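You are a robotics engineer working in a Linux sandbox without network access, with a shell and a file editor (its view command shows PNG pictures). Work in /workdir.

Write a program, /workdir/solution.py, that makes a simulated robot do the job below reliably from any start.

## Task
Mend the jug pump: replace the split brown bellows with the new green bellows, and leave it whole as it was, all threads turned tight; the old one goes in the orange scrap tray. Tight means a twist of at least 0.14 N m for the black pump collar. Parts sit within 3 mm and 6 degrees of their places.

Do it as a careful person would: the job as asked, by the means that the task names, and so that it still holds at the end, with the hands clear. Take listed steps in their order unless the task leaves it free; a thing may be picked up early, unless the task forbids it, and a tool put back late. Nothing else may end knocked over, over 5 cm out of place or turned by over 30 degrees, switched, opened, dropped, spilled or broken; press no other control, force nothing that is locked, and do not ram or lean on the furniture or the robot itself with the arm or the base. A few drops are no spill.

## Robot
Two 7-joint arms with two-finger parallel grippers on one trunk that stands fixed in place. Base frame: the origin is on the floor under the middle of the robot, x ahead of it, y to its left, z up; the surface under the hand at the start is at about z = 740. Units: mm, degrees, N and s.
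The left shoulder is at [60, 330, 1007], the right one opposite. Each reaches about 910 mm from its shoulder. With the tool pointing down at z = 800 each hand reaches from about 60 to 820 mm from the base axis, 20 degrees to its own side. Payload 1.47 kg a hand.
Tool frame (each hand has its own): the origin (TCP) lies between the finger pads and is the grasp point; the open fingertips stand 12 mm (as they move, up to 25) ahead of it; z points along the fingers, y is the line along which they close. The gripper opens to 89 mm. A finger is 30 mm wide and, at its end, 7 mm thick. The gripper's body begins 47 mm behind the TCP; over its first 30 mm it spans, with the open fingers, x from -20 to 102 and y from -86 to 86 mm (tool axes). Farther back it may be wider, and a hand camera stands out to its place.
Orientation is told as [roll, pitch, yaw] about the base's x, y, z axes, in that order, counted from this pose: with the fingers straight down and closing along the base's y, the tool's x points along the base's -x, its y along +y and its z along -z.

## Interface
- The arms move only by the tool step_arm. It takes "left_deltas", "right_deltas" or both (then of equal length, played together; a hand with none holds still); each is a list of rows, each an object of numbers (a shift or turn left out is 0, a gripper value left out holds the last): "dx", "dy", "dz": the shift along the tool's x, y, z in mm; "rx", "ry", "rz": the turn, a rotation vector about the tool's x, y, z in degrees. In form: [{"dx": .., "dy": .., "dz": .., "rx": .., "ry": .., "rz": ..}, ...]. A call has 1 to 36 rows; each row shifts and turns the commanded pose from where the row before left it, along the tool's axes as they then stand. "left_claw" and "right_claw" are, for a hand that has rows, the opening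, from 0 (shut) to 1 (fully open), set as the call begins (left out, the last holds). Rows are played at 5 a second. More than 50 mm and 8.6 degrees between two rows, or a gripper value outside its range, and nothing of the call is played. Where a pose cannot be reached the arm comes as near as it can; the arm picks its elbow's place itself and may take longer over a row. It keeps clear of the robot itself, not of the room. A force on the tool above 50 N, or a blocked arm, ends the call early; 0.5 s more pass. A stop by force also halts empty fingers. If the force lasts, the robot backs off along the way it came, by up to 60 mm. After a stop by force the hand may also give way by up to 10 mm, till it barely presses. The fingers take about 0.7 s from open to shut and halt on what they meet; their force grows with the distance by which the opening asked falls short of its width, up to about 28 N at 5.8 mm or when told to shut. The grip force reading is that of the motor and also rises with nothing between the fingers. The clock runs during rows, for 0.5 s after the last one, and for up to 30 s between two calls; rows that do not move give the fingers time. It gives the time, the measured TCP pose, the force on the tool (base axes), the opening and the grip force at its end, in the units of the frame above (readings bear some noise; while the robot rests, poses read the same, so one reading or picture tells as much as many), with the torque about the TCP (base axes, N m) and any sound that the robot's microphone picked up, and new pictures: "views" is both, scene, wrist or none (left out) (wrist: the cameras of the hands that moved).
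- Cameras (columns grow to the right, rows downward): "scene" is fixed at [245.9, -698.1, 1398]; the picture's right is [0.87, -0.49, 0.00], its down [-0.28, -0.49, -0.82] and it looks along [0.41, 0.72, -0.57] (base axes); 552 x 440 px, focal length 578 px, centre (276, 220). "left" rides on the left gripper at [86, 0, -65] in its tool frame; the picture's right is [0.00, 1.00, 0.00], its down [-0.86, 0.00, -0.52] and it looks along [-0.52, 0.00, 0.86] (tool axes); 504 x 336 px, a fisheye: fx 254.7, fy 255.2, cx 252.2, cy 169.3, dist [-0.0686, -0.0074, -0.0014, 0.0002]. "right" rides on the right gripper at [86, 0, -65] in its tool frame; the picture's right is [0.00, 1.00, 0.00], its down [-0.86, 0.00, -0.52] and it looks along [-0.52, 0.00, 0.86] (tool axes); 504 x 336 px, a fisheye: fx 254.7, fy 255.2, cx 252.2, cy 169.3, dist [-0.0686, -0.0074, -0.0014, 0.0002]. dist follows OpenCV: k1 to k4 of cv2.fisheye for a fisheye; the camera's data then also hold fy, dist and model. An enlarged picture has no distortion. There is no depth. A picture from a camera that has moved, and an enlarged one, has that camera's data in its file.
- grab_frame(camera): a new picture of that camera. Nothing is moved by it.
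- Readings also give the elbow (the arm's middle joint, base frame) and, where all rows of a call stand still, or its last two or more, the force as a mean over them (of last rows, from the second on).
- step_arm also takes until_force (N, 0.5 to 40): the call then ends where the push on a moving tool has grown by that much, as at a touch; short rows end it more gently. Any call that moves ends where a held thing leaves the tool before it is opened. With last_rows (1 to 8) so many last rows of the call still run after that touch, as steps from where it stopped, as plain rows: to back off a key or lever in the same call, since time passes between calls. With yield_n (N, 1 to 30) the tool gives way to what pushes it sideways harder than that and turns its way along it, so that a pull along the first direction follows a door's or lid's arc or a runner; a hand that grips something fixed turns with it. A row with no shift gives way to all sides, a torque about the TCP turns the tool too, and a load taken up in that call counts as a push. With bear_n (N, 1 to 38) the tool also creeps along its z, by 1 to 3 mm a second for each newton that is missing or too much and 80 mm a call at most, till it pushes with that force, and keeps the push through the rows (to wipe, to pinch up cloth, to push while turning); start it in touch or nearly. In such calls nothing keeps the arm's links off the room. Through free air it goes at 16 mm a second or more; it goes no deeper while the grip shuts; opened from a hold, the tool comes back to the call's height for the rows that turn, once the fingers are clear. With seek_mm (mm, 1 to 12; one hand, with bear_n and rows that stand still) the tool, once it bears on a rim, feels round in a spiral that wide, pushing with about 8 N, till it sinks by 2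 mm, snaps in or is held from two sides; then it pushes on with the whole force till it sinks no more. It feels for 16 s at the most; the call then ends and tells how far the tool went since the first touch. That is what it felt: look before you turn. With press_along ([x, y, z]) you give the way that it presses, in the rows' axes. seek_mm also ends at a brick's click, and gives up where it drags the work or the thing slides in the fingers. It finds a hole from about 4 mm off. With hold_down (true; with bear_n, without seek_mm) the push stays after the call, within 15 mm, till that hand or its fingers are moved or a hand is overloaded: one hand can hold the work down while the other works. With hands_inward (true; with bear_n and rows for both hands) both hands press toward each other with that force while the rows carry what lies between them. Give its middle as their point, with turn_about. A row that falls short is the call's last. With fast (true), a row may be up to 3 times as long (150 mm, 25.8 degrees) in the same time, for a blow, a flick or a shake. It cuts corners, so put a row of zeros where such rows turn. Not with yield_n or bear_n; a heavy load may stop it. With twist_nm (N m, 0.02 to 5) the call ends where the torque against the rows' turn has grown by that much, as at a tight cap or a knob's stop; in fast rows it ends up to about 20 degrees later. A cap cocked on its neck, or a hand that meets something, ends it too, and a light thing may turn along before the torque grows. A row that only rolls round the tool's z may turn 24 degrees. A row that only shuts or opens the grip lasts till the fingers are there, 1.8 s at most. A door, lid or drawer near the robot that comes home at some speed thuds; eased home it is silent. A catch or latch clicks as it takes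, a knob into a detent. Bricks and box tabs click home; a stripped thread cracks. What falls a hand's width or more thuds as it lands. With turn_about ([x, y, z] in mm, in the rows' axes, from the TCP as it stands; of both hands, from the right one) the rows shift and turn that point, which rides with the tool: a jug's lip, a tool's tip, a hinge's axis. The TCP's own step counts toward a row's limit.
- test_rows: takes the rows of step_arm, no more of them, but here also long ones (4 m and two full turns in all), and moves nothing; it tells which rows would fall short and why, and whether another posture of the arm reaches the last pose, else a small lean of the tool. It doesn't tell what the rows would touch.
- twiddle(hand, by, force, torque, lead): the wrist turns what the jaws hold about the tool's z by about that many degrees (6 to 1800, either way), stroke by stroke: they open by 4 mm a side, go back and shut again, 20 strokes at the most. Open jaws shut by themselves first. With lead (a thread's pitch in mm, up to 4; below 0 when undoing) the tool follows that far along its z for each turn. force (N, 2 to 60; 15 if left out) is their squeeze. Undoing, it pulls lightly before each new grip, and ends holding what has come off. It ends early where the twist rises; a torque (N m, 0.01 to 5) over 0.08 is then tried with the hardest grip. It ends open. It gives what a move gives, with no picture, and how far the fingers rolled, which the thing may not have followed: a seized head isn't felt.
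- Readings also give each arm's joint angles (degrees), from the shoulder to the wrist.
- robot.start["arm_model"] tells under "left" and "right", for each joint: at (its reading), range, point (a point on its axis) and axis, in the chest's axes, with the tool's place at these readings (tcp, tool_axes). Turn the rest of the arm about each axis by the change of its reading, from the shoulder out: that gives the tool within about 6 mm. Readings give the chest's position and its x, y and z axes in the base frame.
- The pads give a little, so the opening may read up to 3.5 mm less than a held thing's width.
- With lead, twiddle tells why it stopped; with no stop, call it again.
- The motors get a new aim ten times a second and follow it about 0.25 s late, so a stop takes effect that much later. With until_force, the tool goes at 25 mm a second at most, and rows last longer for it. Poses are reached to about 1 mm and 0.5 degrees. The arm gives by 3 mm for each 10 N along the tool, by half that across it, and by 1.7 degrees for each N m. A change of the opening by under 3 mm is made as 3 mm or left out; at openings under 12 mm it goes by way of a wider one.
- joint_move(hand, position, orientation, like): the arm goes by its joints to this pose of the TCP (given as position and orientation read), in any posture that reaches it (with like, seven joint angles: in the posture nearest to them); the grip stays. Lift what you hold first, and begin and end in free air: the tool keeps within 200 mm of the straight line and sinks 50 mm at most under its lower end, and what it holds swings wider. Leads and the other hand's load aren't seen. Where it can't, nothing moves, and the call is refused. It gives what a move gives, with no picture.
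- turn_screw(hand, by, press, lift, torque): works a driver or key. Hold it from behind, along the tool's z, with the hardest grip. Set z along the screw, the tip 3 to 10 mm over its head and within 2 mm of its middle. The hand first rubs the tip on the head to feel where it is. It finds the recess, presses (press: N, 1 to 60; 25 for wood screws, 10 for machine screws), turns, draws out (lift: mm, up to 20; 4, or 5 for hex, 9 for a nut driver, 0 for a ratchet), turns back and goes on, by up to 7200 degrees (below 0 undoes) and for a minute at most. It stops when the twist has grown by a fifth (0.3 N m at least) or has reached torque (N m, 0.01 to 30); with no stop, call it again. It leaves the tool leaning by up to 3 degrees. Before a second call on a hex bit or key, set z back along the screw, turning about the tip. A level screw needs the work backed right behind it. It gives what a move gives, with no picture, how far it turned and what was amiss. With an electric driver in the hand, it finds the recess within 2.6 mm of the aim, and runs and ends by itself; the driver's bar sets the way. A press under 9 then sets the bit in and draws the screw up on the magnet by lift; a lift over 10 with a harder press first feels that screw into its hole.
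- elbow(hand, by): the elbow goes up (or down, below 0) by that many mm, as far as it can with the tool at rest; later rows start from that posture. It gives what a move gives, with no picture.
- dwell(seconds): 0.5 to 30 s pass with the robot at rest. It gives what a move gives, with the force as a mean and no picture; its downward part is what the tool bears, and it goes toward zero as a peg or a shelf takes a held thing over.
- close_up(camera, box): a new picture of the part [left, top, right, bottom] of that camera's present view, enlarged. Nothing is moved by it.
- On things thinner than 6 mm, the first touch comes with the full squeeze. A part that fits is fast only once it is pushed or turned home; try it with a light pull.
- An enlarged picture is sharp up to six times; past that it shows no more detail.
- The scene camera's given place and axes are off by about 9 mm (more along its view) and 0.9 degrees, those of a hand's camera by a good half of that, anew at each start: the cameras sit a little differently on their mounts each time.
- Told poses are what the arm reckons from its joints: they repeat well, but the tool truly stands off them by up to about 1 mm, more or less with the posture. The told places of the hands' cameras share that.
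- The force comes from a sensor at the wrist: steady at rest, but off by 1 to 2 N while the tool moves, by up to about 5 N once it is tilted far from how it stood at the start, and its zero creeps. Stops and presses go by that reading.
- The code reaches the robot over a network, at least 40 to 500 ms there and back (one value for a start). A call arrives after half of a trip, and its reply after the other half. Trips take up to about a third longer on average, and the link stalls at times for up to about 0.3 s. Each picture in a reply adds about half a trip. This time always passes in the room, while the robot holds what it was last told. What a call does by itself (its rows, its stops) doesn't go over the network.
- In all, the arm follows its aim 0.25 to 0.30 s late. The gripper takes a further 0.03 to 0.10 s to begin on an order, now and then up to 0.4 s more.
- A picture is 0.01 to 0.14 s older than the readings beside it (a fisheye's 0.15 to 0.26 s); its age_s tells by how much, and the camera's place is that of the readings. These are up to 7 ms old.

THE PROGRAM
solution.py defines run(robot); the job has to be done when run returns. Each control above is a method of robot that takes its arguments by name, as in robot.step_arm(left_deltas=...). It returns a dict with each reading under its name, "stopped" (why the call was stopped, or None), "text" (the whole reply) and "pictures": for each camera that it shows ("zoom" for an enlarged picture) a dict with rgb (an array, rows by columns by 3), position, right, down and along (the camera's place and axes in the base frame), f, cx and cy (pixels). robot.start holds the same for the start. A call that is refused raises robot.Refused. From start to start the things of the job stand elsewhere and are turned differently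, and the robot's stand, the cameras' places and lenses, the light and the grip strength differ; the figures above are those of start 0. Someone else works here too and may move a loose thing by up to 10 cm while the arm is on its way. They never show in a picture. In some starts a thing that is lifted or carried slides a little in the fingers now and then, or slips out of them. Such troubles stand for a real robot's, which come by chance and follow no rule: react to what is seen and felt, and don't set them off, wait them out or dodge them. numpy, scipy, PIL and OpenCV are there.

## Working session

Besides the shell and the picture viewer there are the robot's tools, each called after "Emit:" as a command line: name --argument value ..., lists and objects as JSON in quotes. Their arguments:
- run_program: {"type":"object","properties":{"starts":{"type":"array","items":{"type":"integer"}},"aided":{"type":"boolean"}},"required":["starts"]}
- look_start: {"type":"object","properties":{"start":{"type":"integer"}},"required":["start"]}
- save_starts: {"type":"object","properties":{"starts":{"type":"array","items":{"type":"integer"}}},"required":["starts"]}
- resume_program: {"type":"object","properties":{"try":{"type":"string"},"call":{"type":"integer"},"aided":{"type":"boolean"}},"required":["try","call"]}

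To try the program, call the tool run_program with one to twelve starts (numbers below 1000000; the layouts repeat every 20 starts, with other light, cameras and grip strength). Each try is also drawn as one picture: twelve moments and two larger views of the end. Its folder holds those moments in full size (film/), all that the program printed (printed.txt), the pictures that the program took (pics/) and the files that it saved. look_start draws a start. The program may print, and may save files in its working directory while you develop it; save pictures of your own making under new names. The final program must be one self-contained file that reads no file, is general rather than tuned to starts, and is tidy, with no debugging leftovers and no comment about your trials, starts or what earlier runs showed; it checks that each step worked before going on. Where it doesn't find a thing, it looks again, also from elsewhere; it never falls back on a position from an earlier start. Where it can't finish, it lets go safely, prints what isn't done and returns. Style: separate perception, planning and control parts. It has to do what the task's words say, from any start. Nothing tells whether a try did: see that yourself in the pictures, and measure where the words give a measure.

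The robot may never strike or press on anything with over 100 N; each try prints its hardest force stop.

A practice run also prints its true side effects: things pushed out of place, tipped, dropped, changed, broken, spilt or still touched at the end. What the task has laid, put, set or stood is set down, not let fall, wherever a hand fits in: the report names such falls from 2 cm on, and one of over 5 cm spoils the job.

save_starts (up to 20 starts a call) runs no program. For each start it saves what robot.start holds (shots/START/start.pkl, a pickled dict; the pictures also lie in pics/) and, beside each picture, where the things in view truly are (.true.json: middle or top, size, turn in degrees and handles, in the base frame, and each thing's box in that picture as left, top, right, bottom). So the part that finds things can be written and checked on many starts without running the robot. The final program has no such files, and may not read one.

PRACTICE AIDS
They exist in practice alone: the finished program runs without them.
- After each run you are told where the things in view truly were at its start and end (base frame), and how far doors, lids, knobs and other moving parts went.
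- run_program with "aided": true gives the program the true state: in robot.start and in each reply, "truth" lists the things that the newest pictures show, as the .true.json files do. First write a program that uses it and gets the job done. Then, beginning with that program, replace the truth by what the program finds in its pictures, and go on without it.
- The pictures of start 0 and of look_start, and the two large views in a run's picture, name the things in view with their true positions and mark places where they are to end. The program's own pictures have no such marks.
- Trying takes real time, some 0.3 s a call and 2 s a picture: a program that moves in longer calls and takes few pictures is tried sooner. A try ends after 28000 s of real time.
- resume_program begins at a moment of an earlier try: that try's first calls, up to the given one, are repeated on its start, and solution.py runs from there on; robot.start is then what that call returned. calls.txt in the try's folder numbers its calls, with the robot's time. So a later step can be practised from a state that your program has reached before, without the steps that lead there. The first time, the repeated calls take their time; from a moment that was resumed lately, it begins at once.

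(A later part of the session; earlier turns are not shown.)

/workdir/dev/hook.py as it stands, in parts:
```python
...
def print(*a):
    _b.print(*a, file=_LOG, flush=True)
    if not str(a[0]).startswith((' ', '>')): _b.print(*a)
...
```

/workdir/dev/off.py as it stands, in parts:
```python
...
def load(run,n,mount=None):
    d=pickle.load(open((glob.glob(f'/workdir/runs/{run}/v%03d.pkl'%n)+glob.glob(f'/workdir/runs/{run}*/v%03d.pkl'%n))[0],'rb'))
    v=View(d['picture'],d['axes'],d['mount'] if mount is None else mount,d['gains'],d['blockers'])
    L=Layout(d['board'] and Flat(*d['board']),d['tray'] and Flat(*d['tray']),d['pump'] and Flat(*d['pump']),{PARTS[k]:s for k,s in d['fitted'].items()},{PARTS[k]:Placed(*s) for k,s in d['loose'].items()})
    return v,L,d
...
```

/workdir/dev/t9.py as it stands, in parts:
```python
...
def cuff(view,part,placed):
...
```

Emit:
run_program --starts '[202,203,204,205,206,207,208,209,210,211,218,219]' --aided false

```text
start 202: the program ran to its end; ended at 541 s after 326 calls; force stops 0; side effects: none; picture: runs/027_start202/film.png
truly, at the start (base frame, mm): white pump body middle [438.0, -16.0, 805.0], turned -88.0 degrees; new green bellows middle [475.0, 137.0, 780.0], turned -8.0 degrees; blue pump head middle [409.0, -18.0, 883.0], turned -88.0 degrees; black pump collar middle [409.0, -18.0, 861.0], turned -88.0 degrees; orange scrap tray top [420.0, -214.0, 752.0], turned -93.0 degrees; teal drying board middle [399.0, -62.0, 744.0], turned -93.0 degrees; orange scrap tray middle [420.0, -214.0, 763.0], turned -93.0 degrees; jug pump leaflet middle [713.0, -55.0, 873.0], turned -81.0 degrees
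truly, at the end (base frame, mm): white pump body middle [436.0, -17.0, 805.0], turned -88.0 degrees; blue pump head middle [407.0, -18.0, 883.0], turned -103.0 degrees; black pump collar middle [407.0, -18.0, 861.0], turned -104.0 degrees; split brown bellows middle [421.0, -216.0, 784.0], turned -71.0 degrees; orange scrap tray top [421.0, -214.0, 752.0], turned -93.0 degrees; orange scrap tray middle [421.0, -214.0, 763.0], turned -93.0 degrees
The pump is mended, and the old bellows is in the tray.

start 203: the program ran to its end; ended at 665 s after 357 calls; force stops 0; side effects: none; picture: runs/027_start203/film.png
truly, at the start (base frame, mm): white pump body middle [428.0, -24.0, 805.0], turned -56.0 degrees; new green bellows middle [444.0, 116.0, 780.0], turned -38.0 degrees; blue pump head middle [404.0, -40.0, 883.0], turned -56.0 degrees; black pump collar middle [404.0, -40.0, 861.0], turned -56.0 degrees; orange scrap tray top [494.0, -165.0, 752.0], turned -95.0 degrees; orange scrap tray middle [494.0, -165.0, 763.0], turned -95.0 degrees; teal drying board middle [476.0, -13.0, 744.0], turned -95.0 degrees
truly, at the end (base frame, mm): white pump body middle [427.0, -22.0, 805.0], turned -56.0 degrees; blue pump head middle [403.0, -38.0, 883.0], turned -46.0 degrees; black pump collar middle [403.0, -38.0, 861.0], turned 109.0 degrees; split brown bellows middle [494.0, -166.0, 784.0], turned -36.0 degrees; orange scrap tray top [494.0, -165.0, 752.0], turned -95.0 degrees; orange scrap tray middle [494.0, -165.0, 763.0], turned -95.0 degrees
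The pump is mended, and the old bellows is in the tray.

start 204: the program ran to its end; ended at 677 s after 405 calls; force stops 0; side effects: none; picture: runs/027_start204/film.png
truly, at the start (base frame, mm): white pump body middle [497.0, 52.0, 805.0], turned -125.0 degrees; new green bellows middle [518.0, 280.0, 759.0], turned 3.0 degrees; blue pump head middle [473.0, 68.0, 883.0], turned -125.0 degrees; black pump collar middle [473.0, 68.0, 861.0], turned -125.0 degrees; orange scrap tray top [535.0, -130.0, 752.0], turned -86.0 degrees; orange scrap tray middle [535.0, -130.0, 763.0], turned -86.0 degrees; teal drying board middle [496.0, 18.0, 744.0], turned -86.0 degrees
truly, at the end (base frame, mm): white pump body middle [496.0, 52.0, 805.0], turned -125.0 degrees; blue pump head middle [471.0, 69.0, 883.0], turned -150.0 degrees; black pump collar middle [472.0, 69.0, 861.0], turned -106.0 degrees; split brown bellows middle [533.0, -129.0, 784.0], turned -156.0 degrees; orange scrap tray top [535.0, -130.0, 752.0], turned -86.0 degrees; orange scrap tray middle [535.0, -130.0, 763.0], turned -86.0 degrees
The pump is mended, and the old bellows is in the tray.

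start 205: the program ran to its end; ended at 564 s after 338 calls; force stops 0; side effects: none; picture: runs/027_start205/film.png
truly, at the start (base frame, mm): white pump body middle [381.0, -38.0, 805.0], turned -111.0 degrees; new green bellows middle [488.0, 41.0, 780.0], turned -13.0 degrees; blue pump head middle [354.0, -28.0, 883.0], turned -111.0 degrees; black pump collar middle [354.0, -28.0, 861.0], turned -111.0 degrees; orange scrap tray top [432.0, -240.0, 752.0], turned -84.0 degrees; orange scrap tray middle [432.0, -240.0, 763.0], turned -84.0 degrees; teal drying board middle [387.0, -94.0, 744.0], turned -84.0 degrees; jug pump leaflet middle [697.0, -123.0, 873.0], turned -100.0 degrees
truly, at the end (base frame, mm): white pump body middle [381.0, -39.0, 805.0], turned -111.0 degrees; blue pump head middle [354.0, -28.0, 883.0], turned -101.0 degrees; black pump collar middle [354.0, -28.0, 861.0], turned -90.0 degrees; split brown bellows middle [431.0, -243.0, 784.0], turned -124.0 degrees; orange scrap tray top [432.0, -240.0, 752.0], turned -84.0 degrees; orange scrap tray middle [432.0, -240.0, 763.0], turned -84.0 degrees; teal drying board middle [387.0, -94.0, 744.0], turned -84.0 degrees
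Setback: the head slipped out of the fingers.
The pump is mended, and the old bellows is in the tray.

start 206: the program ran to its end; ended at 570 s after 341 calls; force stops 0; side effects: none; picture: runs/027_start206/film.png
truly, at the start (base frame, mm): white pump body middle [409.0, 62.0, 805.0], turned -65.0 degrees; new green bellows middle [520.0, -21.0, 780.0], turned 64.0 degrees; blue pump head middle [382.0, 50.0, 883.0], turned -65.0 degrees; black pump collar middle [382.0, 50.0, 861.0], turned -65.0 degrees; orange scrap tray top [485.0, -142.0, 752.0], turned -91.0 degrees; orange scrap tray middle [485.0, -142.0, 763.0], turned -91.0 degrees; teal drying board middle [458.0, 8.0, 744.0], turned -91.0 degrees
truly, at the end (base frame, mm): white pump body middle [408.0, 63.0, 805.0], turned -65.0 degrees; blue pump head middle [382.0, 51.0, 883.0], turned -62.0 degrees; black pump collar middle [382.0, 51.0, 861.0], turned -76.0 degrees; split brown bellows middle [484.0, -141.0, 784.0], turned -98.0 degrees; orange scrap tray top [486.0, -142.0, 752.0], turned -91.0 degrees; orange scrap tray middle [486.0, -142.0, 763.0], turned -91.0 degrees
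The pump is mended, and the old bellows is in the tray.

start 207: the program ran to its end; ended at 565 s after 336 calls; force stops 0; side effects: none; picture: runs/027_start207/film.png
truly, at the start (base frame, mm): white pump body middle [382.0, 35.0, 805.0], turned -62.0 degrees; new green bellows middle [421.0, 198.0, 780.0], turned 164.0 degrees; blue pump head middle [357.0, 21.0, 883.0], turned -62.0 degrees; black pump collar middle [357.0, 21.0, 861.0], turned -62.0 degrees; orange scrap tray top [480.0, -107.0, 752.0], turned -87.0 degrees; teal drying board middle [441.0, 41.0, 744.0], turned -87.0 degrees; orange scrap tray middle [480.0, -107.0, 763.0], turned -87.0 degrees
truly, at the end (base frame, mm): white pump body middle [380.0, 37.0, 805.0], turned -62.0 degrees; blue pump head middle [355.0, 23.0, 883.0], turned -123.0 degrees; black pump collar middle [355.0, 23.0, 861.0], turned -69.0 degrees; split brown bellows middle [478.0, -107.0, 784.0], turned -82.0 degrees; orange scrap tray top [480.0, -107.0, 752.0], turned -87.0 degrees; orange scrap tray middle [480.0, -107.0, 763.0], turned -87.0 degrees
The pump is mended, and the old bellows is in the tray.

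start 208: the program ran to its end; ended at 671 s after 328 calls; force stops 0; side effects: none; picture: runs/027_start208/film.png
truly, at the start (base frame, mm): white pump body middle [445.0, -63.0, 805.0], turned -59.0 degrees; new green bellows middle [440.0, 104.0, 780.0], turned 147.0 degrees; blue pump head middle [420.0, -78.0, 883.0], turned -59.0 degrees; black pump collar middle [420.0, -78.0, 861.0], turned -59.0 degrees; orange scrap tray top [477.0, -225.0, 752.0], turned -86.0 degrees; orange scrap tray middle [477.0, -225.0, 763.0], turned -86.0 degrees; teal drying board middle [436.0, -77.0, 744.0], turned -86.0 degrees
truly, at the end (base frame, mm): white pump body middle [445.0, -63.0, 805.0], turned -59.0 degrees; blue pump head middle [420.0, -78.0, 883.0], turned -65.0 degrees; black pump collar middle [420.0, -78.0, 861.0], turned -68.0 degrees; split brown bellows middle [478.0, -226.0, 784.0], turned -20.0 degrees; orange scrap tray top [477.0, -225.0, 752.0], turned -86.0 degrees; orange scrap tray middle [477.0, -225.0, 763.0], turned -86.0 degrees
Setback: the head slipped out of the fingers.
The pump is mended, and the old bellows is in the tray.

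start 209: the program ran to its end; ended at 608 s after 364 calls; force stops 0; side effects: none; picture: runs/027_start209/film.png
truly, at the start (base frame, mm): white pump body middle [360.0, -143.0, 805.0], turned -76.0 degrees; new green bellows middle [421.0, 43.0, 780.0], turned 52.0 degrees; blue pump head middle [332.0, -150.0, 883.0], turned -76.0 degrees; black pump collar middle [332.0, -150.0, 861.0], turned -76.0 degrees; orange scrap tray top [443.0, -285.0, 752.0], turned -88.0 degrees; jug pump leaflet middle [706.0, -37.0, 873.0], turned -96.0 degrees; teal drying board middle [407.0, -136.0, 744.0], turned -88.0 degrees; orange scrap tray middle [443.0, -285.0, 763.0], turned -88.0 degrees
truly, at the end (base frame, mm): white pump body middle [360.0, -146.0, 805.0], turned -76.0 degrees; blue pump head middle [332.0, -153.0, 883.0], turned -134.0 degrees; black pump collar middle [331.0, -153.0, 861.0], turned -52.0 degrees; split brown bellows middle [443.0, -287.0, 784.0], turned -41.0 degrees; orange scrap tray top [443.0, -285.0, 752.0], turned -88.0 degrees; orange scrap tray middle [443.0, -285.0, 763.0], turned -88.0 degrees; teal drying board middle [408.0, -136.0, 744.0], turned -88.0 degrees
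The pump is mended, and the old bellows is in the tray.

start 210: the program ran to its end; ended at 699 s after 408 calls; force stops 0; side effects: none; picture: runs/027_start210/film.png
truly, at the start (base frame, mm): white pump body middle [572.0, 60.0, 805.0], turned -88.0 degrees; new green bellows middle [585.0, 159.0, 780.0], turned -77.0 degrees; blue pump head middle [542.0, 59.0, 883.0], turned -88.0 degrees; black pump collar middle [542.0, 59.0, 861.0], turned -88.0 degrees; orange scrap tray top [508.0, -74.0, 752.0], turned -84.0 degrees; orange scrap tray middle [508.0, -74.0, 763.0], turned -84.0 degrees; teal drying board middle [498.0, -5.0, 744.0], turned -90.0 degrees
truly, at the end (base frame, mm): white pump body middle [572.0, 57.0, 805.0], turned -92.0 degrees; blue pump head middle [543.0, 58.0, 883.0], turned -69.0 degrees; black pump collar middle [543.0, 58.0, 861.0], turned 45.0 degrees; split brown bellows middle [506.0, -73.0, 784.0], turned -120.0 degrees; orange scrap tray top [509.0, -74.0, 752.0], turned -84.0 degrees
The pump is mended, and the old bellows is in the tray.

start 211: the program ran to its end; ended at 637 s after 338 calls; force stops 0; side effects: none; picture: runs/027_start211/film.png
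truly, at the start (base frame, mm): white pump body middle [438.0, 107.0, 805.0], turned -50.0 degrees; new green bellows middle [535.0, 294.0, 780.0], turned -133.0 degrees; blue pump head middle [415.0, 88.0, 883.0], turned -50.0 degrees; black pump collar middle [415.0, 88.0, 861.0], turned -50.0 degrees; orange scrap tray top [468.0, -43.0, 752.0], turned -87.0 degrees; teal drying board middle [429.0, 105.0, 744.0], turned -87.0 degrees; orange scrap tray middle [468.0, -43.0, 763.0], turned -87.0 degrees; jug pump leaflet middle [718.0, 8.0, 873.0], turned -95.0 degrees
truly, at the end (base frame, mm): white pump body middle [436.0, 108.0, 805.0], turned -49.0 degrees; blue pump head middle [415.0, 89.0, 883.0], turned 172.0 degrees; black pump collar middle [414.0, 89.0, 861.0], turned 39.0 degrees; split brown bellows middle [466.0, -42.0, 784.0], turned -78.0 degrees; orange scrap tray top [468.0, -43.0, 752.0], turned -87.0 degrees; teal drying board middle [429.0, 105.0, 744.0], turned -87.0 degrees
The pump is mended, and the old bellows is in the tray.

start 218: the program ran to its end; ended at 746 s after 375 calls; force stops 0; side effects: none; picture: runs/027_start218/film.png
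truly, at the start (base frame, mm): white pump body middle [381.0, -104.0, 805.0], turned -43.0 degrees; new green bellows middle [477.0, 119.0, 780.0], turned -33.0 degrees; blue pump head middle [361.0, -126.0, 883.0], turned -43.0 degrees; black pump collar middle [361.0, -126.0, 861.0], turned -43.0 degrees; orange scrap tray top [428.0, -244.0, 752.0], turned -86.0 degrees; orange scrap tray middle [428.0, -244.0, 763.0], turned -86.0 degrees; teal drying board middle [388.0, -96.0, 744.0], turned -86.0 degrees; jug pump leaflet middle [706.0, -137.0, 873.0], turned -83.0 degrees
truly, at the end (base frame, mm): white pump body middle [380.0, -107.0, 805.0], turned -44.0 degrees; blue pump head middle [360.0, -128.0, 883.0], turned -44.0 degrees; black pump collar middle [360.0, -128.0, 861.0], turned 20.0 degrees; split brown bellows middle [429.0, -246.0, 784.0], turned -40.0 degrees; orange scrap tray top [428.0, -244.0, 752.0], turned -86.0 degrees; orange scrap tray middle [428.0, -244.0, 763.0], turned -86.0 degrees; teal drying board middle [388.0, -97.0, 744.0], turned -86.0 degrees
Setback: the head slipped out of the fingers.
The pump is mended, and the old bellows is in the tray.

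start 219: the program ran to its end; ended at 668 s after 365 calls; force stops 0; side effects: none; picture: runs/027_start219/film.png
truly, at the start (base frame, mm): white pump body middle [440.0, -138.0, 805.0], turned -27.0 degrees; new green bellows middle [598.0, -159.0, 780.0], turned 99.0 degrees; blue pump head middle [427.0, -163.0, 883.0], turned -27.0 degrees; black pump collar middle [427.0, -163.0, 861.0], turned -27.0 degrees; orange scrap tray top [519.0, -294.0, 752.0], turned -86.0 degrees; teal drying board middle [478.0, -147.0, 744.0], turned -86.0 degrees; orange scrap tray middle [519.0, -294.0, 763.0], turned -86.0 degrees
truly, at the end (base frame, mm): white pump body middle [438.0, -135.0, 805.0], turned -27.0 degrees; blue pump head middle [425.0, -161.0, 883.0], turned -27.0 degrees; black pump collar middle [425.0, -161.0, 861.0], turned -27.0 degrees; split brown bellows middle [519.0, -294.0, 784.0], turned -58.0 degrees; orange scrap tray top [519.0, -294.0, 752.0], turned -86.0 degrees; orange scrap tray middle [519.0, -294.0, 763.0], turned -86.0 degrees; teal drying board middle [478.0, -147.0, 744.0], turned -86.0 degrees
The pump is mended, and the old bellows is in the tray.
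```

```bash
cd /workdir; grep -H "slipped" runs/*/printed.txt | grep -v -E "^runs/(022|025)" | sed 's/printed.txt:Setback://' ; python3 - <<'E'
import glob,cv2,numpy as np,json
rows=[]
for d in ('024_start122','027_start205','027_start208','027_start218'):
    fs=[f for f in sorted(glob.glob(f'runs/{d}/pics/*.png')) if 'scene' not in f]
    P=[json.load(open(f[:-3]+'json')) for f in fs]
    z=[p.get('position',[0,0,0])[2] for p in P]
    look=[i for i in range(14,len(fs)-3) if z[i]>1100]
    print(d,[(fs[i].split('/')[-1][:5],round(z[i])) for i in range(14,len(fs))])
    i=look[0]; ims=[]
    for f in fs[i-2:i+3]:
        im=cv2.resize(cv2.imread(f),(360,240),interpolation=cv2.INTER_AREA)
        cv2.putText(im,d[-3:]+' '+f.split('/')[-1][:3],(5,20),0,.6,(0,255,255),2); ims.append(im)
    rows.append(np.hstack(ims))
cv2.imwrite('pics/slips.png',np.vstack(rows))
E
```

```text
runs/021_start0/ the collar slipped out of the fingers.
runs/021_start10/ the collar slipped out of the fingers.
runs/021_start11/ the new bellows slipped out of the fingers.
runs/021_start12/ the old bellows slipped out of the fingers.
runs/021_start13/ the head slipped out of the fingers.
runs/021_start3/ the collar slipped out of the fingers.
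runs/021_start3/ the head slipped out of the fingers.
runs/021_start4/ the old bellows slipped out of the fingers.
runs/021_start8/ the new bellows slipped out of the fingers.
runs/021_start9/ the head slipped out of the fingers.
runs/024_start122/ the head slipped out of the fingers.
runs/026_start16/ the collar slipped out of the fingers.
runs/026_start17/ the collar slipped out of the fingers.
runs/026_start2/ the head slipped out of the fingers.
runs/026_start5/ the collar slipped out of the fingers.
runs/026_start5/ the collar slipped out of the fingers.
runs/026_start6/ the collar slipped out of the fingers.
runs/027_start205/ the head slipped out of the fingers.
runs/027_start208/ the head slipped out of the fingers.
runs/027_start218/ the head slipped out of the fingers.
024_start122 [('062_r', 1010), ('147_r', 861), ('155_r', 892), ('169_r', 1017), ('184_r', 1124), ('187_r', 916), ('190_r', 1014), ('201_r', 935), ('209_r', 940), ('212_l', 938), ('223_l', 1019), ('231_l', 1011), ('234_l', 903), ('245_l', 1008), ('252_l', 1026), ('256_r', 896), ('266_r', 1015), ('274_r', 1025), ('284_l', 1038), ('286_l', 902), ('291_r', 1011), ('363_r', 1025), ('376_r', 1124), ('377_r', 1125)]
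027_start205 [('062_r', 1010), ('148_r', 881), ('156_r', 892), ('171_r', 1018), ('182_r', 886), ('190_r', 1125), ('192_r', 917), ('195_r', 1014), ('206_r', 933), ('214_r', 942), ('216_r', 939), ('226_r', 1018), ('234_r', 1012), ('237_r', 903), ('248_r', 1006), ('255_r', 1026), ('259_r', 896), ('269_r', 1014), ('277_r', 1026), ('288_l', 1039), ('290_l', 903), ('295_r', 1010), ('367_r', 1025), ('381_r', 1124), ('382_r', 1125)]
027_start208 [('062_r', 1010), ('143_r', 882), ('151_r', 893), ('165_r', 1017), ('183_r', 1124), ('185_r', 922), ('188_r', 1013), ('200_r', 934), ('207_r', 940), ('211_l', 939), ('221_l', 1019), ('228_l', 1011), ('231_l', 902), ('241_l', 1007), ('249_l', 1025), ('252_r', 896), ('263_r', 1014), ('271_r', 1025), ('280_l', 1039), ('283_l', 903), ('288_r', 1010), ('361_r', 1025), ('374_r', 1125), ('375_r', 1124)]
027_start218 [('061_r', 1011), ('063_r', 1075), ('066_r', 1011), ('078_l', 1040), ('080_l', 904), ('086_r', 1011), ('176_r', 881), ('184_r', 893), ('199_r', 1018), ('210_r', 887), ('219_r', 1124), ('222_r', 917), ('225_r', 1014), ('236_r', 933), ('243_r', 940), ('247_l', 938), ('256_l', 1019), ('264_l', 1011), ('266_l', 902), ('277_l', 1006), ('284_l', 1025), ('287_l', 895), ('298_l', 1014), ('306_l', 1026), ('315_l', 1040), ('318_l', 904), ('323_r', 1010), ('390_r', 1025), ('402_r', 1011), ('414_r', 1075), ('416_r', 1010), ('418_r', 1075), ('420_r', 1011), ('422_r', 1126), ('423_r', 1124)]
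```

View /workdir/pics/slips.png

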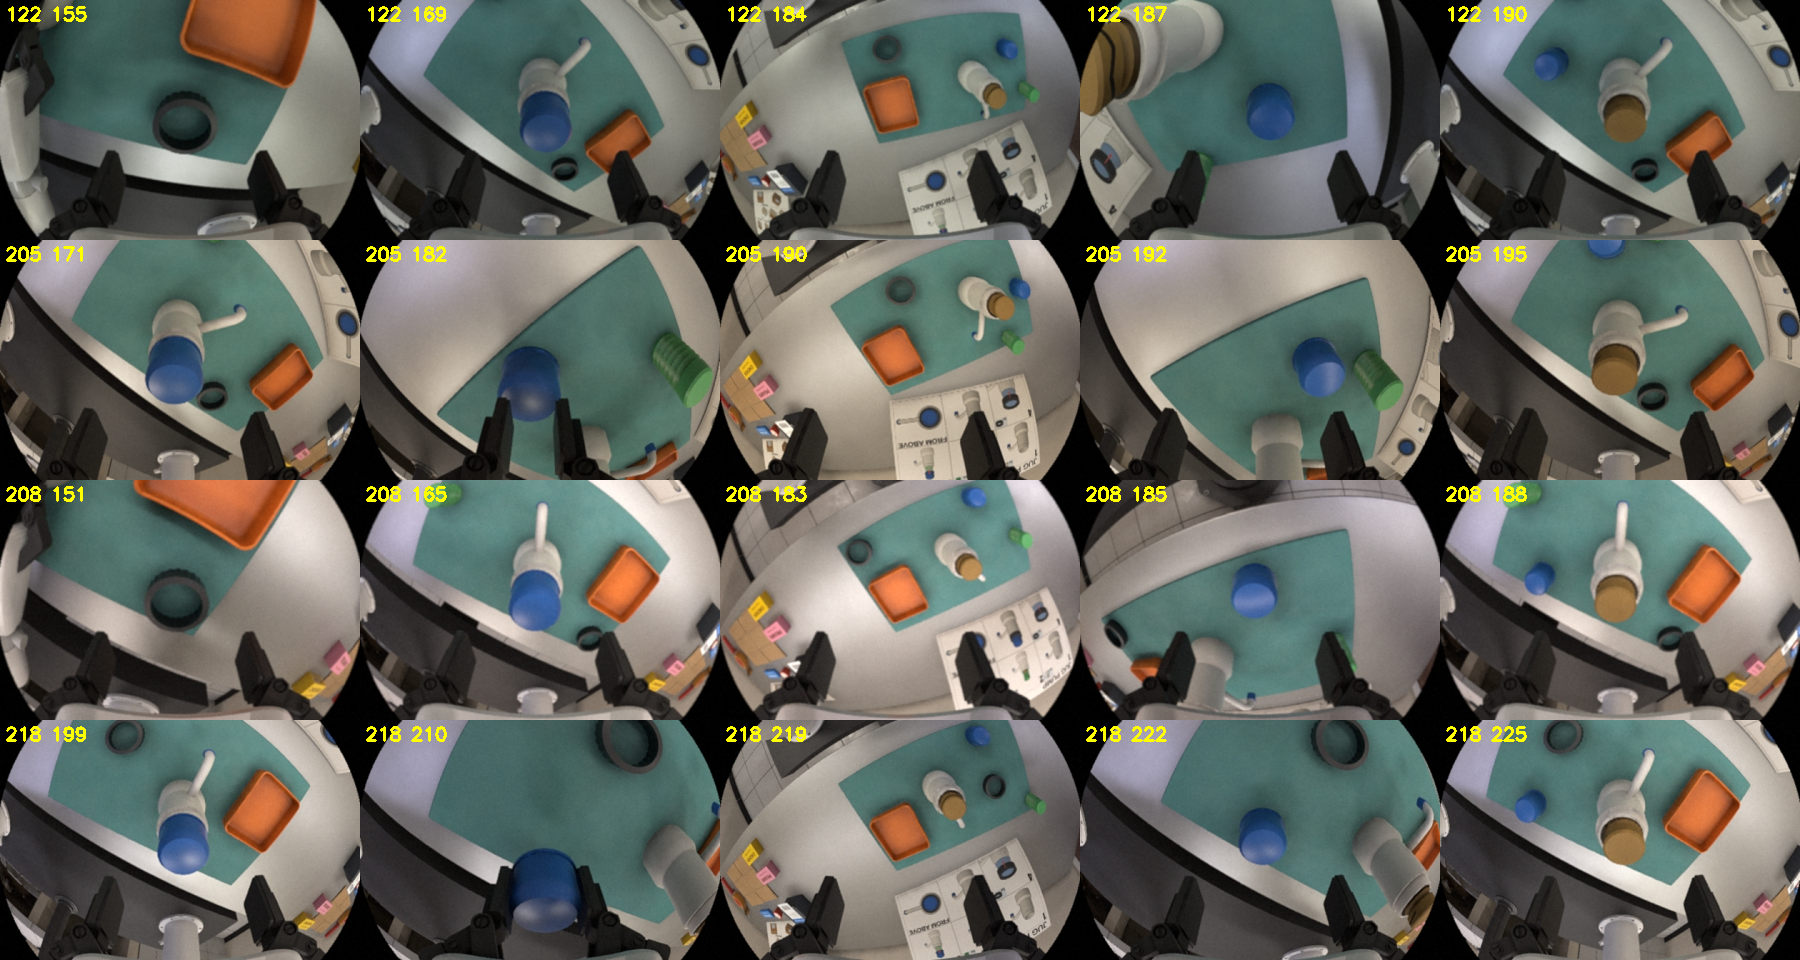

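Emit:
run_program --starts '[300,301,312,313,314,315,316,317,324,325,330,338]' --aided false

```text
start 300: the program ran to its end; ended at 583 s after 341 calls; force stops 0; side effects: none; picture: runs/028_start300/film.png
truly, at the start (base frame, mm): white pump body middle [612.0, -67.0, 805.0], turned -97.0 degrees; new green bellows middle [556.0, 46.0, 780.0], turned -101.0 degrees; blue pump head middle [583.0, -64.0, 883.0], turned -97.0 degrees; black pump collar middle [583.0, -64.0, 861.0], turned -97.0 degrees; orange scrap tray top [616.0, -210.0, 752.0], turned -34.0 degrees; teal drying board middle [548.0, -137.0, 744.0], turned -89.0 degrees; orange scrap tray middle [616.0, -210.0, 763.0], turned -34.0 degrees
truly, at the end (base frame, mm): white pump body middle [611.0, -67.0, 805.0], turned -98.0 degrees; blue pump head middle [582.0, -63.0, 883.0], turned -97.0 degrees; black pump collar middle [582.0, -63.0, 861.0], turned -4.0 degrees; split brown bellows middle [615.0, -211.0, 784.0], turned -132.0 degrees; orange scrap tray top [616.0, -210.0, 752.0], turned -34.0 degrees; orange scrap tray middle [616.0, -210.0, 763.0], turned -34.0 degrees; teal drying board middle [549.0, -137.0, 744.0], turned -89.0 degrees
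The pump is mended, and the old bellows is in the tray.

start 301: the program ran to its end; ended at 592 s after 362 calls; force stops 0; side effects: none; picture: runs/028_start301/film.png
truly, at the start (base frame, mm): white pump body middle [394.0, 43.0, 805.0], turned -101.0 degrees; new green bellows middle [533.0, 187.0, 780.0], turned 48.0 degrees; blue pump head middle [366.0, 48.0, 883.0], turned -101.0 degrees; black pump collar middle [366.0, 48.0, 861.0], turned -101.0 degrees; orange scrap tray top [488.0, -106.0, 752.0], turned -87.0 degrees; orange scrap tray middle [488.0, -106.0, 763.0], turned -87.0 degrees; teal drying board middle [449.0, 42.0, 744.0], turned -87.0 degrees
truly, at the end (base frame, mm): white pump body middle [393.0, 43.0, 805.0], turned -101.0 degrees; blue pump head middle [364.0, 49.0, 883.0], turned -164.0 degrees; black pump collar middle [365.0, 48.0, 861.0], turned -16.0 degrees; split brown bellows middle [485.0, -105.0, 784.0], turned -123.0 degrees; orange scrap tray top [488.0, -106.0, 752.0], turned -87.0 degrees; orange scrap tray middle [488.0, -106.0, 763.0], turned -87.0 degrees
Setback: the fingers didn't get hold of the collar.
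The pump is mended, and the old bellows is in the tray.

start 312: the program ran to its end; ended at 571 s after 334 calls; force stops 0; side effects: none; picture: runs/028_start312/film.png
truly, at the start (base frame, mm): white pump body middle [396.0, 178.0, 805.0], turned -38.0 degrees; new green bellows middle [561.0, 148.0, 780.0], turned 83.0 degrees; blue pump head middle [378.0, 155.0, 883.0], turned -38.0 degrees; black pump collar middle [378.0, 155.0, 861.0], turned -38.0 degrees; orange scrap tray top [479.0, -8.0, 752.0], turned -91.0 degrees; orange scrap tray middle [479.0, -8.0, 763.0], turned -91.0 degrees; teal drying board middle [452.0, 143.0, 744.0], turned -91.0 degrees; jug pump leaflet middle [751.0, 129.0, 873.0], turned -100.0 degrees
truly, at the end (base frame, mm): white pump body middle [395.0, 180.0, 805.0], turned -38.0 degrees; blue pump head middle [378.0, 157.0, 883.0], turned -18.0 degrees; black pump collar middle [378.0, 157.0, 861.0], turned -56.0 degrees; split brown bellows middle [477.0, -6.0, 784.0], turned -69.0 degrees; orange scrap tray top [479.0, -8.0, 752.0], turned -91.0 degrees; teal drying board middle [452.0, 143.0, 744.0], turned -91.0 degrees
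The pump is mended, and the old bellows is in the tray.

start 313: the program ran to its end; ended at 606 s after 333 calls; force stops 0; side effects: none; picture: runs/028_start313/film.png
truly, at the start (base frame, mm): white pump body middle [459.0, 152.0, 805.0], turned -86.0 degrees; new green bellows middle [474.0, -53.0, 780.0], turned 73.0 degrees; blue pump head middle [430.0, 150.0, 883.0], turned -86.0 degrees; black pump collar middle [430.0, 150.0, 861.0], turned -86.0 degrees; orange scrap tray top [577.0, 9.0, 752.0], turned -95.0 degrees; teal drying board middle [505.0, -11.0, 744.0], turned -90.0 degrees; orange scrap tray middle [577.0, 9.0, 763.0], turned -95.0 degrees
truly, at the end (base frame, mm): white pump body middle [457.0, 154.0, 805.0], turned -85.0 degrees; blue pump head middle [427.0, 151.0, 883.0], turned -146.0 degrees; black pump collar middle [428.0, 152.0, 861.0], turned -54.0 degrees; split brown bellows middle [576.0, 12.0, 784.0], turned -131.0 degrees; orange scrap tray top [577.0, 9.0, 752.0], turned -95.0 degrees
The pump is mended, and the old bellows is in the tray.

start 314: the program ran to its end; ended at 639 s after 342 calls; force stops 0; side effects: none; picture: runs/028_start314/film.png
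truly, at the start (base frame, mm): white pump body middle [436.0, 130.0, 805.0], turned -78.0 degrees; new green bellows middle [471.0, 292.0, 780.0], turned -75.0 degrees; blue pump head middle [408.0, 124.0, 883.0], turned -78.0 degrees; black pump collar middle [408.0, 124.0, 861.0], turned -78.0 degrees; orange scrap tray top [461.0, -45.0, 752.0], turned -93.0 degrees; orange scrap tray middle [461.0, -45.0, 763.0], turned -93.0 degrees; teal drying board middle [438.0, 106.0, 744.0], turned -93.0 degrees; jug pump leaflet middle [773.0, -3.0, 873.0], turned -73.0 degrees
truly, at the end (base frame, mm): white pump body middle [436.0, 131.0, 805.0], turned -79.0 degrees; blue pump head middle [407.0, 125.0, 883.0], turned 1.0 degrees; black pump collar middle [408.0, 125.0, 861.0], turned 25.0 degrees; split brown bellows middle [458.0, -44.0, 784.0], turned -111.0 degrees; orange scrap tray top [461.0, -45.0, 752.0], turned -93.0 degrees; teal drying board middle [438.0, 106.0, 744.0], turned -93.0 degrees
The pump is mended, and the old bellows is in the tray.

start 315: the program ran to its end; ended at 594 s after 346 calls; force stops 0; side effects: none; picture: runs/028_start315/film.png
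truly, at the start (base frame, mm): white pump body middle [332.0, 77.0, 805.0], turned -59.0 degrees; new green bellows middle [386.0, 254.0, 780.0], turned 11.0 degrees; blue pump head middle [307.0, 62.0, 883.0], turned -59.0 degrees; black pump collar middle [307.0, 62.0, 861.0], turned -59.0 degrees; orange scrap tray top [389.0, -107.0, 752.0], turned -92.0 degrees; orange scrap tray middle [389.0, -107.0, 763.0], turned -92.0 degrees; teal drying board middle [364.0, 44.0, 744.0], turned -92.0 degrees; jug pump leaflet middle [678.0, -50.0, 873.0], turned -106.0 degrees
truly, at the end (base frame, mm): white pump body middle [333.0, 75.0, 805.0], turned -59.0 degrees; blue pump head middle [308.0, 60.0, 883.0], turned 42.0 degrees; black pump collar middle [308.0, 60.0, 861.0], turned -172.0 degrees; split brown bellows middle [387.0, -106.0, 784.0], turned -84.0 degrees; orange scrap tray top [389.0, -107.0, 752.0], turned -92.0 degrees; orange scrap tray middle [389.0, -107.0, 763.0], turned -92.0 degrees
The pump is mended, and the old bellows is in the tray.

start 316: the program ran to its end; ended at 640 s after 359 calls; force stops 0; side effects: none; picture: runs/028_start316/film.png
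truly, at the start (base frame, mm): white pump body middle [369.0, 29.0, 805.0], turned -69.0 degrees; new green bellows middle [327.0, 124.0, 780.0], turned -69.0 degrees; blue pump head middle [341.0, 19.0, 883.0], turned -69.0 degrees; black pump collar middle [341.0, 19.0, 861.0], turned -69.0 degrees; orange scrap tray top [423.0, -139.0, 752.0], turned -86.0 degrees; orange scrap tray middle [423.0, -139.0, 763.0], turned -86.0 degrees; teal drying board middle [383.0, 9.0, 744.0], turned -86.0 degrees; jug pump leaflet middle [701.0, 29.0, 873.0], turned -88.0 degrees
truly, at the end (base frame, mm): white pump body middle [368.0, 26.0, 805.0], turned -70.0 degrees; blue pump head middle [341.0, 16.0, 883.0], turned -68.0 degrees; black pump collar middle [341.0, 17.0, 861.0], turned 16.0 degrees; split brown bellows middle [419.0, -138.0, 784.0], turned -73.0 degrees; orange scrap tray top [423.0, -139.0, 752.0], turned -86.0 degrees; orange scrap tray middle [423.0, -139.0, 763.0], turned -86.0 degrees
Setback: the fingers didn't get hold of the collar.
The pump is mended, and the old bellows is in the tray.

start 317: the program ran to its end; ended at 614 s after 342 calls; force stops 0; side effects: none; picture: runs/028_start317/film.png
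truly, at the start (base frame, mm): white pump body middle [406.0, 104.0, 805.0], turned -99.0 degrees; new green bellows middle [521.0, 149.0, 780.0], turned 177.0 degrees; blue pump head middle [378.0, 108.0, 883.0], turned -99.0 degrees; black pump collar middle [378.0, 108.0, 861.0], turned -99.0 degrees; orange scrap tray top [488.0, -34.0, 752.0], turned -90.0 degrees; orange scrap tray middle [488.0, -34.0, 763.0], turned -90.0 degrees; teal drying board middle [457.0, 116.0, 744.0], turned -90.0 degrees
truly, at the end (base frame, mm): white pump body middle [406.0, 105.0, 805.0], turned -99.0 degrees; blue pump head middle [377.0, 109.0, 883.0], turned -100.0 degrees; black pump collar middle [377.0, 110.0, 861.0], turned -12.0 degrees; split brown bellows middle [486.0, -33.0, 784.0], turned -121.0 degrees; orange scrap tray top [488.0, -34.0, 752.0], turned -90.0 degrees; teal drying board middle [457.0, 116.0, 744.0], turned -90.0 degrees
Setback: the collar slipped out of the fingers.
The pump is mended, and the old bellows is in the tray.

start 324: the program ran to its end; ended at 634 s after 388 calls; force stops 0; side effects: none; picture: runs/028_start324/film.png
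truly, at the start (base frame, mm): white pump body middle [497.0, 51.0, 805.0], turned -125.0 degrees; new green bellows middle [518.0, 280.0, 759.0], turned 3.0 degrees; blue pump head middle [473.0, 68.0, 883.0], turned -125.0 degrees; black pump collar middle [473.0, 68.0, 861.0], turned -125.0 degrees; orange scrap tray top [535.0, -130.0, 752.0], turned -86.0 degrees; orange scrap tray middle [535.0, -130.0, 763.0], turned -86.0 degrees; teal drying board middle [496.0, 18.0, 744.0], turned -86.0 degrees
truly, at the end (base frame, mm): white pump body middle [499.0, 52.0, 805.0], turned -124.0 degrees; blue pump head middle [476.0, 68.0, 883.0], turned -164.0 degrees; black pump collar middle [475.0, 68.0, 861.0], turned -17.0 degrees; split brown bellows middle [534.0, -129.0, 784.0], turned -162.0 degrees; orange scrap tray top [535.0, -130.0, 752.0], turned -86.0 degrees; orange scrap tray middle [535.0, -130.0, 763.0], turned -86.0 degrees
Setback: the new bellows slipped out of the fingers.
The pump is mended, and the old bellows is in the tray.

start 325: the program ran to its end; ended at 631 s after 339 calls; force stops 0; side effects: none; picture: runs/028_start325/film.png
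truly, at the start (base frame, mm): white pump body middle [381.0, -38.0, 805.0], turned -111.0 degrees; new green bellows middle [488.0, 41.0, 780.0], turned -13.0 degrees; blue pump head middle [354.0, -28.0, 883.0], turned -111.0 degrees; black pump collar middle [354.0, -28.0, 861.0], turned -111.0 degrees; orange scrap tray top [432.0, -240.0, 752.0], turned -84.0 degrees; orange scrap tray middle [432.0, -240.0, 763.0], turned -84.0 degrees; teal drying board middle [387.0, -94.0, 744.0], turned -84.0 degrees; jug pump leaflet middle [697.0, -123.0, 873.0], turned -100.0 degrees
truly, at the end (base frame, mm): white pump body middle [381.0, -37.0, 805.0], turned -111.0 degrees; blue pump head middle [354.0, -26.0, 883.0], turned -52.0 degrees; black pump collar middle [354.0, -26.0, 861.0], turned -48.0 degrees; split brown bellows middle [432.0, -240.0, 784.0], turned -83.0 degrees; orange scrap tray top [432.0, -240.0, 752.0], turned -84.0 degrees; orange scrap tray middle [432.0, -240.0, 763.0], turned -84.0 degrees; teal drying board middle [388.0, -94.0, 744.0], turned -84.0 degrees
The pump is mended, and the old bellows is in the tray.

start 330: the program ran to its end; ended at 619 s after 331 calls; force stops 0; side effects: none; picture: runs/028_start330/film.png
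truly, at the start (base frame, mm): white pump body middle [572.0, 60.0, 805.0], turned -88.0 degrees; new green bellows middle [585.0, 159.0, 780.0], turned -77.0 degrees; blue pump head middle [542.0, 59.0, 883.0], turned -88.0 degrees; black pump collar middle [542.0, 59.0, 861.0], turned -88.0 degrees; orange scrap tray top [508.0, -74.0, 752.0], turned -84.0 degrees; orange scrap tray middle [508.0, -74.0, 763.0], turned -84.0 degrees; teal drying board middle [498.0, -5.0, 744.0], turned -90.0 degrees
truly, at the end (base frame, mm): white pump body middle [572.0, 60.0, 805.0], turned -88.0 degrees; blue pump head middle [543.0, 59.0, 883.0], turned -27.0 degrees; black pump collar middle [543.0, 59.0, 861.0], turned -44.0 degrees; split brown bellows middle [508.0, -72.0, 784.0], turned -119.0 degrees; orange scrap tray top [509.0, -74.0, 752.0], turned -84.0 degrees
The pump is mended, and the old bellows is in the tray.

start 338: the program ran to its end; ended at 648 s after 369 calls; force stops 0; side effects: none; picture: runs/028_start338/film.png
truly, at the start (base frame, mm): white pump body middle [381.0, -104.0, 805.0], turned -43.0 degrees; new green bellows middle [477.0, 119.0, 780.0], turned -33.0 degrees; blue pump head middle [361.0, -126.0, 883.0], turned -43.0 degrees; black pump collar middle [361.0, -126.0, 861.0], turned -43.0 degrees; orange scrap tray top [428.0, -244.0, 752.0], turned -86.0 degrees; orange scrap tray middle [428.0, -244.0, 763.0], turned -86.0 degrees; teal drying board middle [388.0, -96.0, 744.0], turned -86.0 degrees
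truly, at the end (base frame, mm): white pump body middle [380.0, -104.0, 805.0], turned -44.0 degrees; blue pump head middle [360.0, -125.0, 883.0], turned -43.0 degrees; black pump collar middle [360.0, -125.0, 861.0], turned -11.0 degrees; split brown bellows middle [429.0, -245.0, 784.0], turned -40.0 degrees; orange scrap tray top [428.0, -244.0, 752.0], turned -86.0 degrees; orange scrap tray middle [428.0, -244.0, 763.0], turned -86.0 degrees; teal drying board middle [388.0, -96.0, 744.0], turned -86.0 degrees
The pump is mended, and the old bellows is in the tray.
```

```bash
cd /workdir; cmp solution.py dev/solution_027.py && cmp solution.py runs/028_start338/solution.py && echo final-file-unchanged; python3 - <<'E'
import glob,cv2,numpy as np
def pics(d): return [f for f in sorted(glob.glob(f'{d}/pics/*.png')) if 'scene' not in f]
def tile(f,d,w):
    im=cv2.resize(cv2.imread(f),(w,w*2//3),interpolation=cv2.INTER_AREA)
    cv2.putText(im,d[-3:]+' '+f.split('/')[-1][:3],(4,16),0,.5,(0,255,255),2); return im
def grid(ims,n):
    while len(ims)%n: ims.append(np.zeros_like(ims[0]))
    return np.vstack([np.hstack(ims[i:i+n]) for i in range(0,len(ims),n)])
cv2.imwrite('pics/ends.png',grid([tile(pics(d)[-1],d,300) for d in sorted(glob.glob('runs/02[78]_start*'))],6))
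ims=[]
for d in ('runs/028_start301','runs/028_start316','runs/028_start317'):
    ims+=[tile(f,d,228) for f in pics(d)[-14:-6]]
d='runs/028_start324'; ims+=[tile(f,d,228) for f in pics(d)[-25:-9]]
cv2.imwrite('pics/setbacks.png',grid(ims,8))
E
```

```text
final-file-unchanged
```

View /workdir/pics/ends.png

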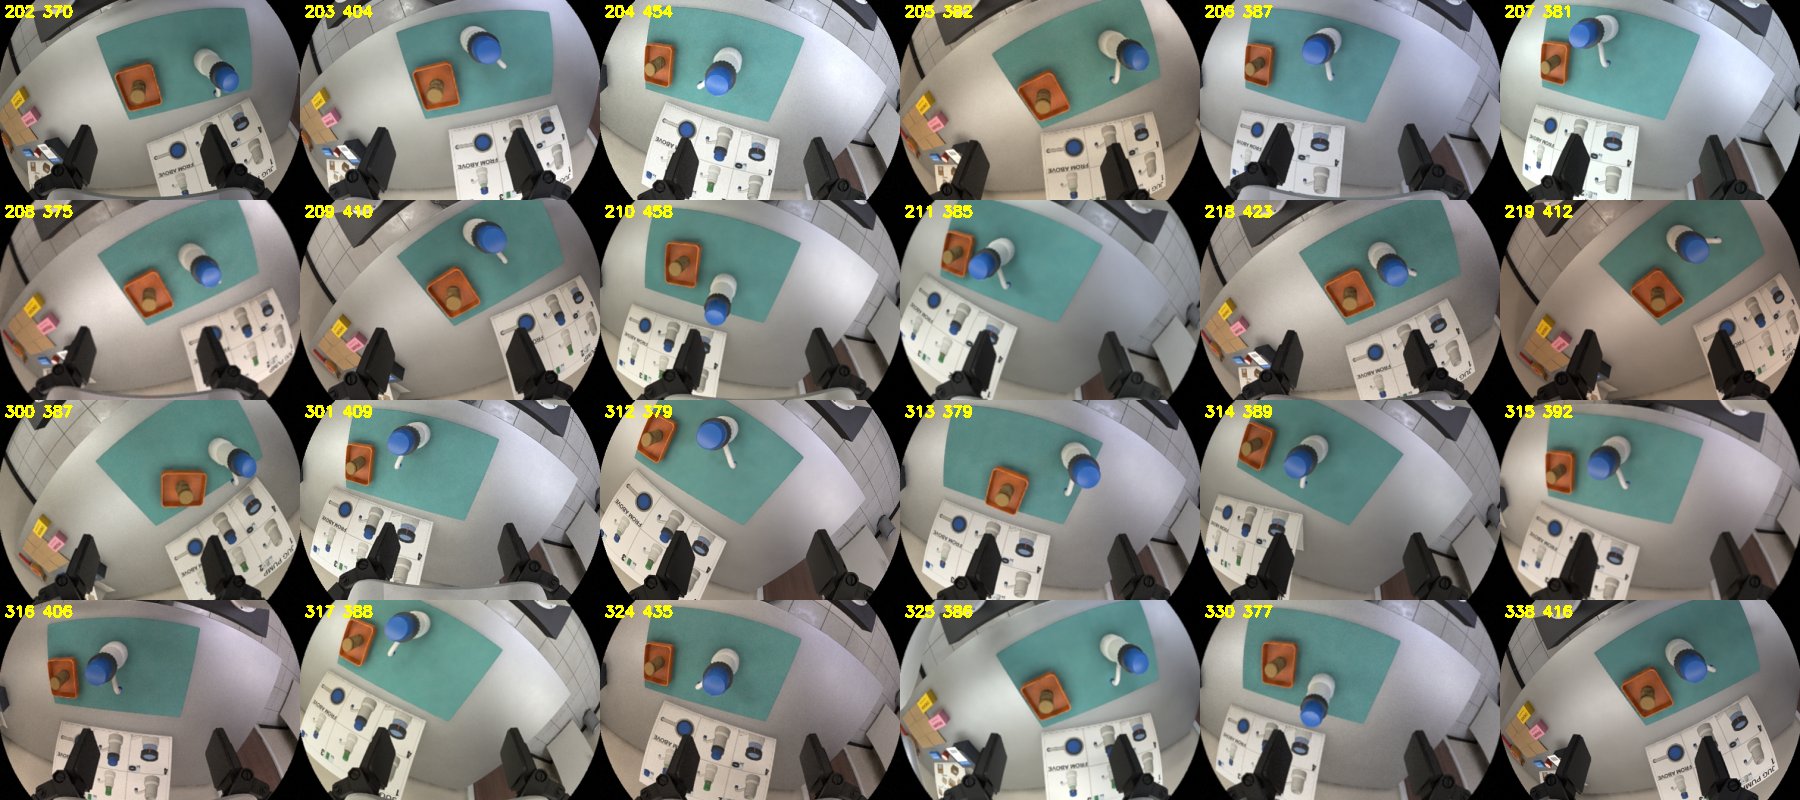

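View /workdir/pics/setbacks.png

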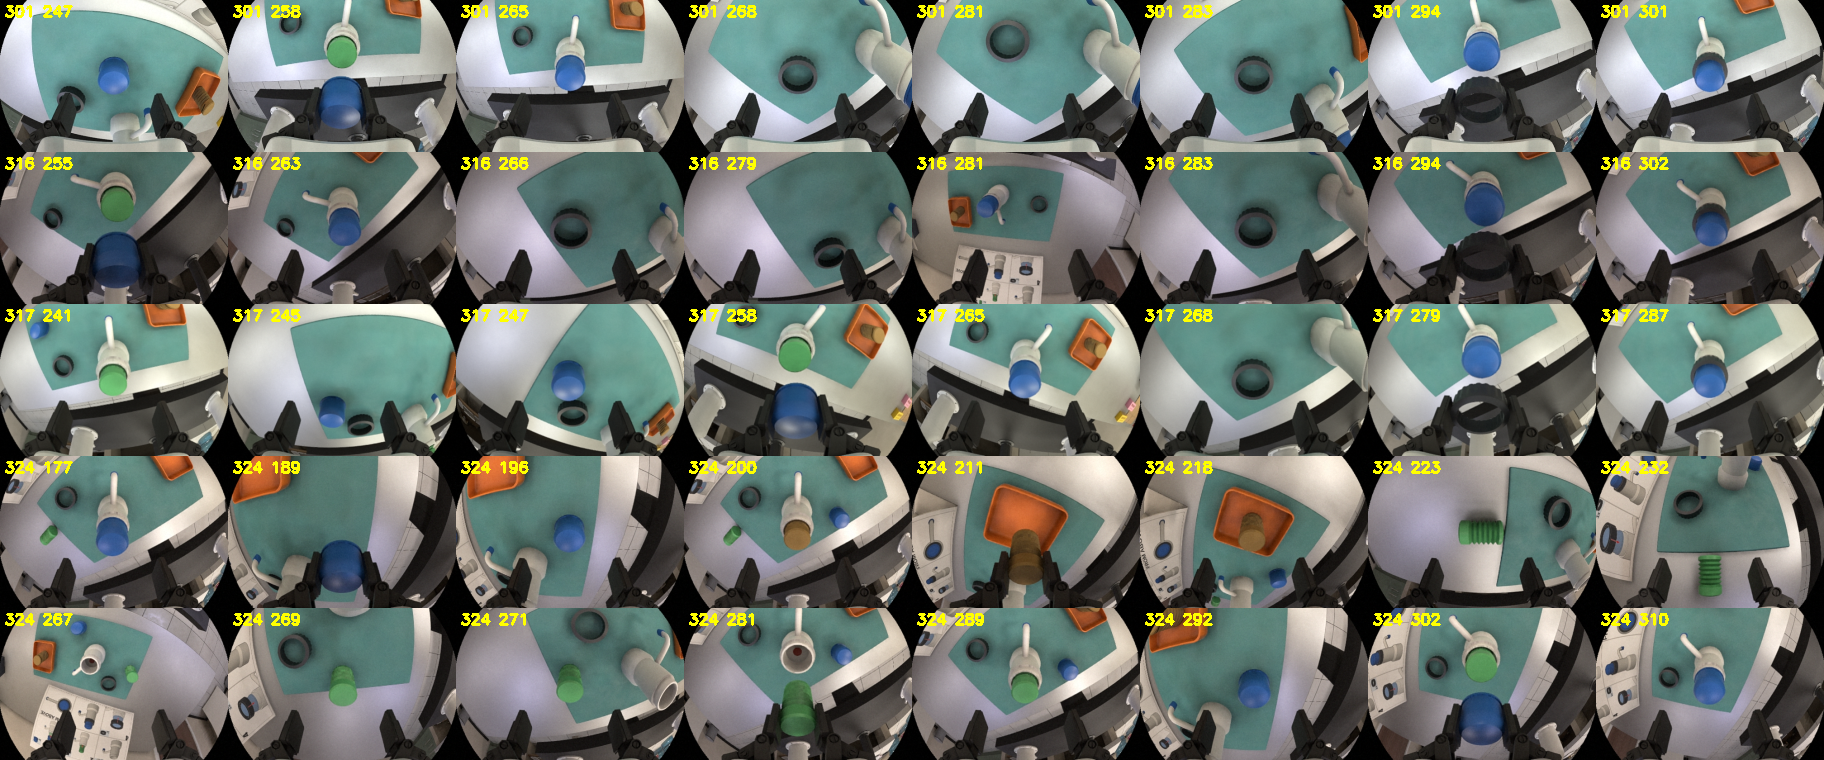

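```bash
cd /workdir; python3 - <<'E'
import glob,cv2,numpy as np
def pics(d): return [f for f in sorted(glob.glob(f'{d}/pics/*.png')) if 'scene' not in f]
rows=[]
for d in ('runs/028_start324','runs/027_start204','runs/028_start312'):
    fs=pics(d)
    def green(f,sl):
        h=cv2.cvtColor(cv2.imread(f)[sl],cv2.COLOR_BGR2HSV); return ((h[...,0]>47)&(h[...,0]<72)&(h[...,1]>90)).sum()
    i=max(k for k,f in enumerate(fs) if green(f,np.s_[215:290,225:280])>2200)
    ims=[]
    for f in fs[i-1:i+2]:
        im=cv2.resize(cv2.imread(f)[100:320,142:362],(440,440),interpolation=cv2.INTER_CUBIC); im=np.clip(im*1.35,0,255).astype('u1')
        cv2.putText(im,d[-3:]+' '+f.split('/')[-1][:3],(4,20),0,.7,(0,255,255),2); ims.append(im)
    rows.append(np.hstack(ims))
cv2.imwrite('pics/cuff.png',np.vstack(rows))
E
grep -n "#" solution.py | grep -v "# ====" | grep -i -E "trial|start [0-9]|run [0-9]|earlier run|debug|todo"; grep -n -E "open\(|pickle|truth" solution.py; wc -l solution.py
```

```text
1887 solution.pyTraceback (most recent call last):
  File "<stdin>", line 8, in <module>
ValueError: max() iterable argument is empty
```

View /workdir/pics/cuff.png

```text
The path /workdir/pics/cuff.png does not exist. Please provide a valid path.
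```

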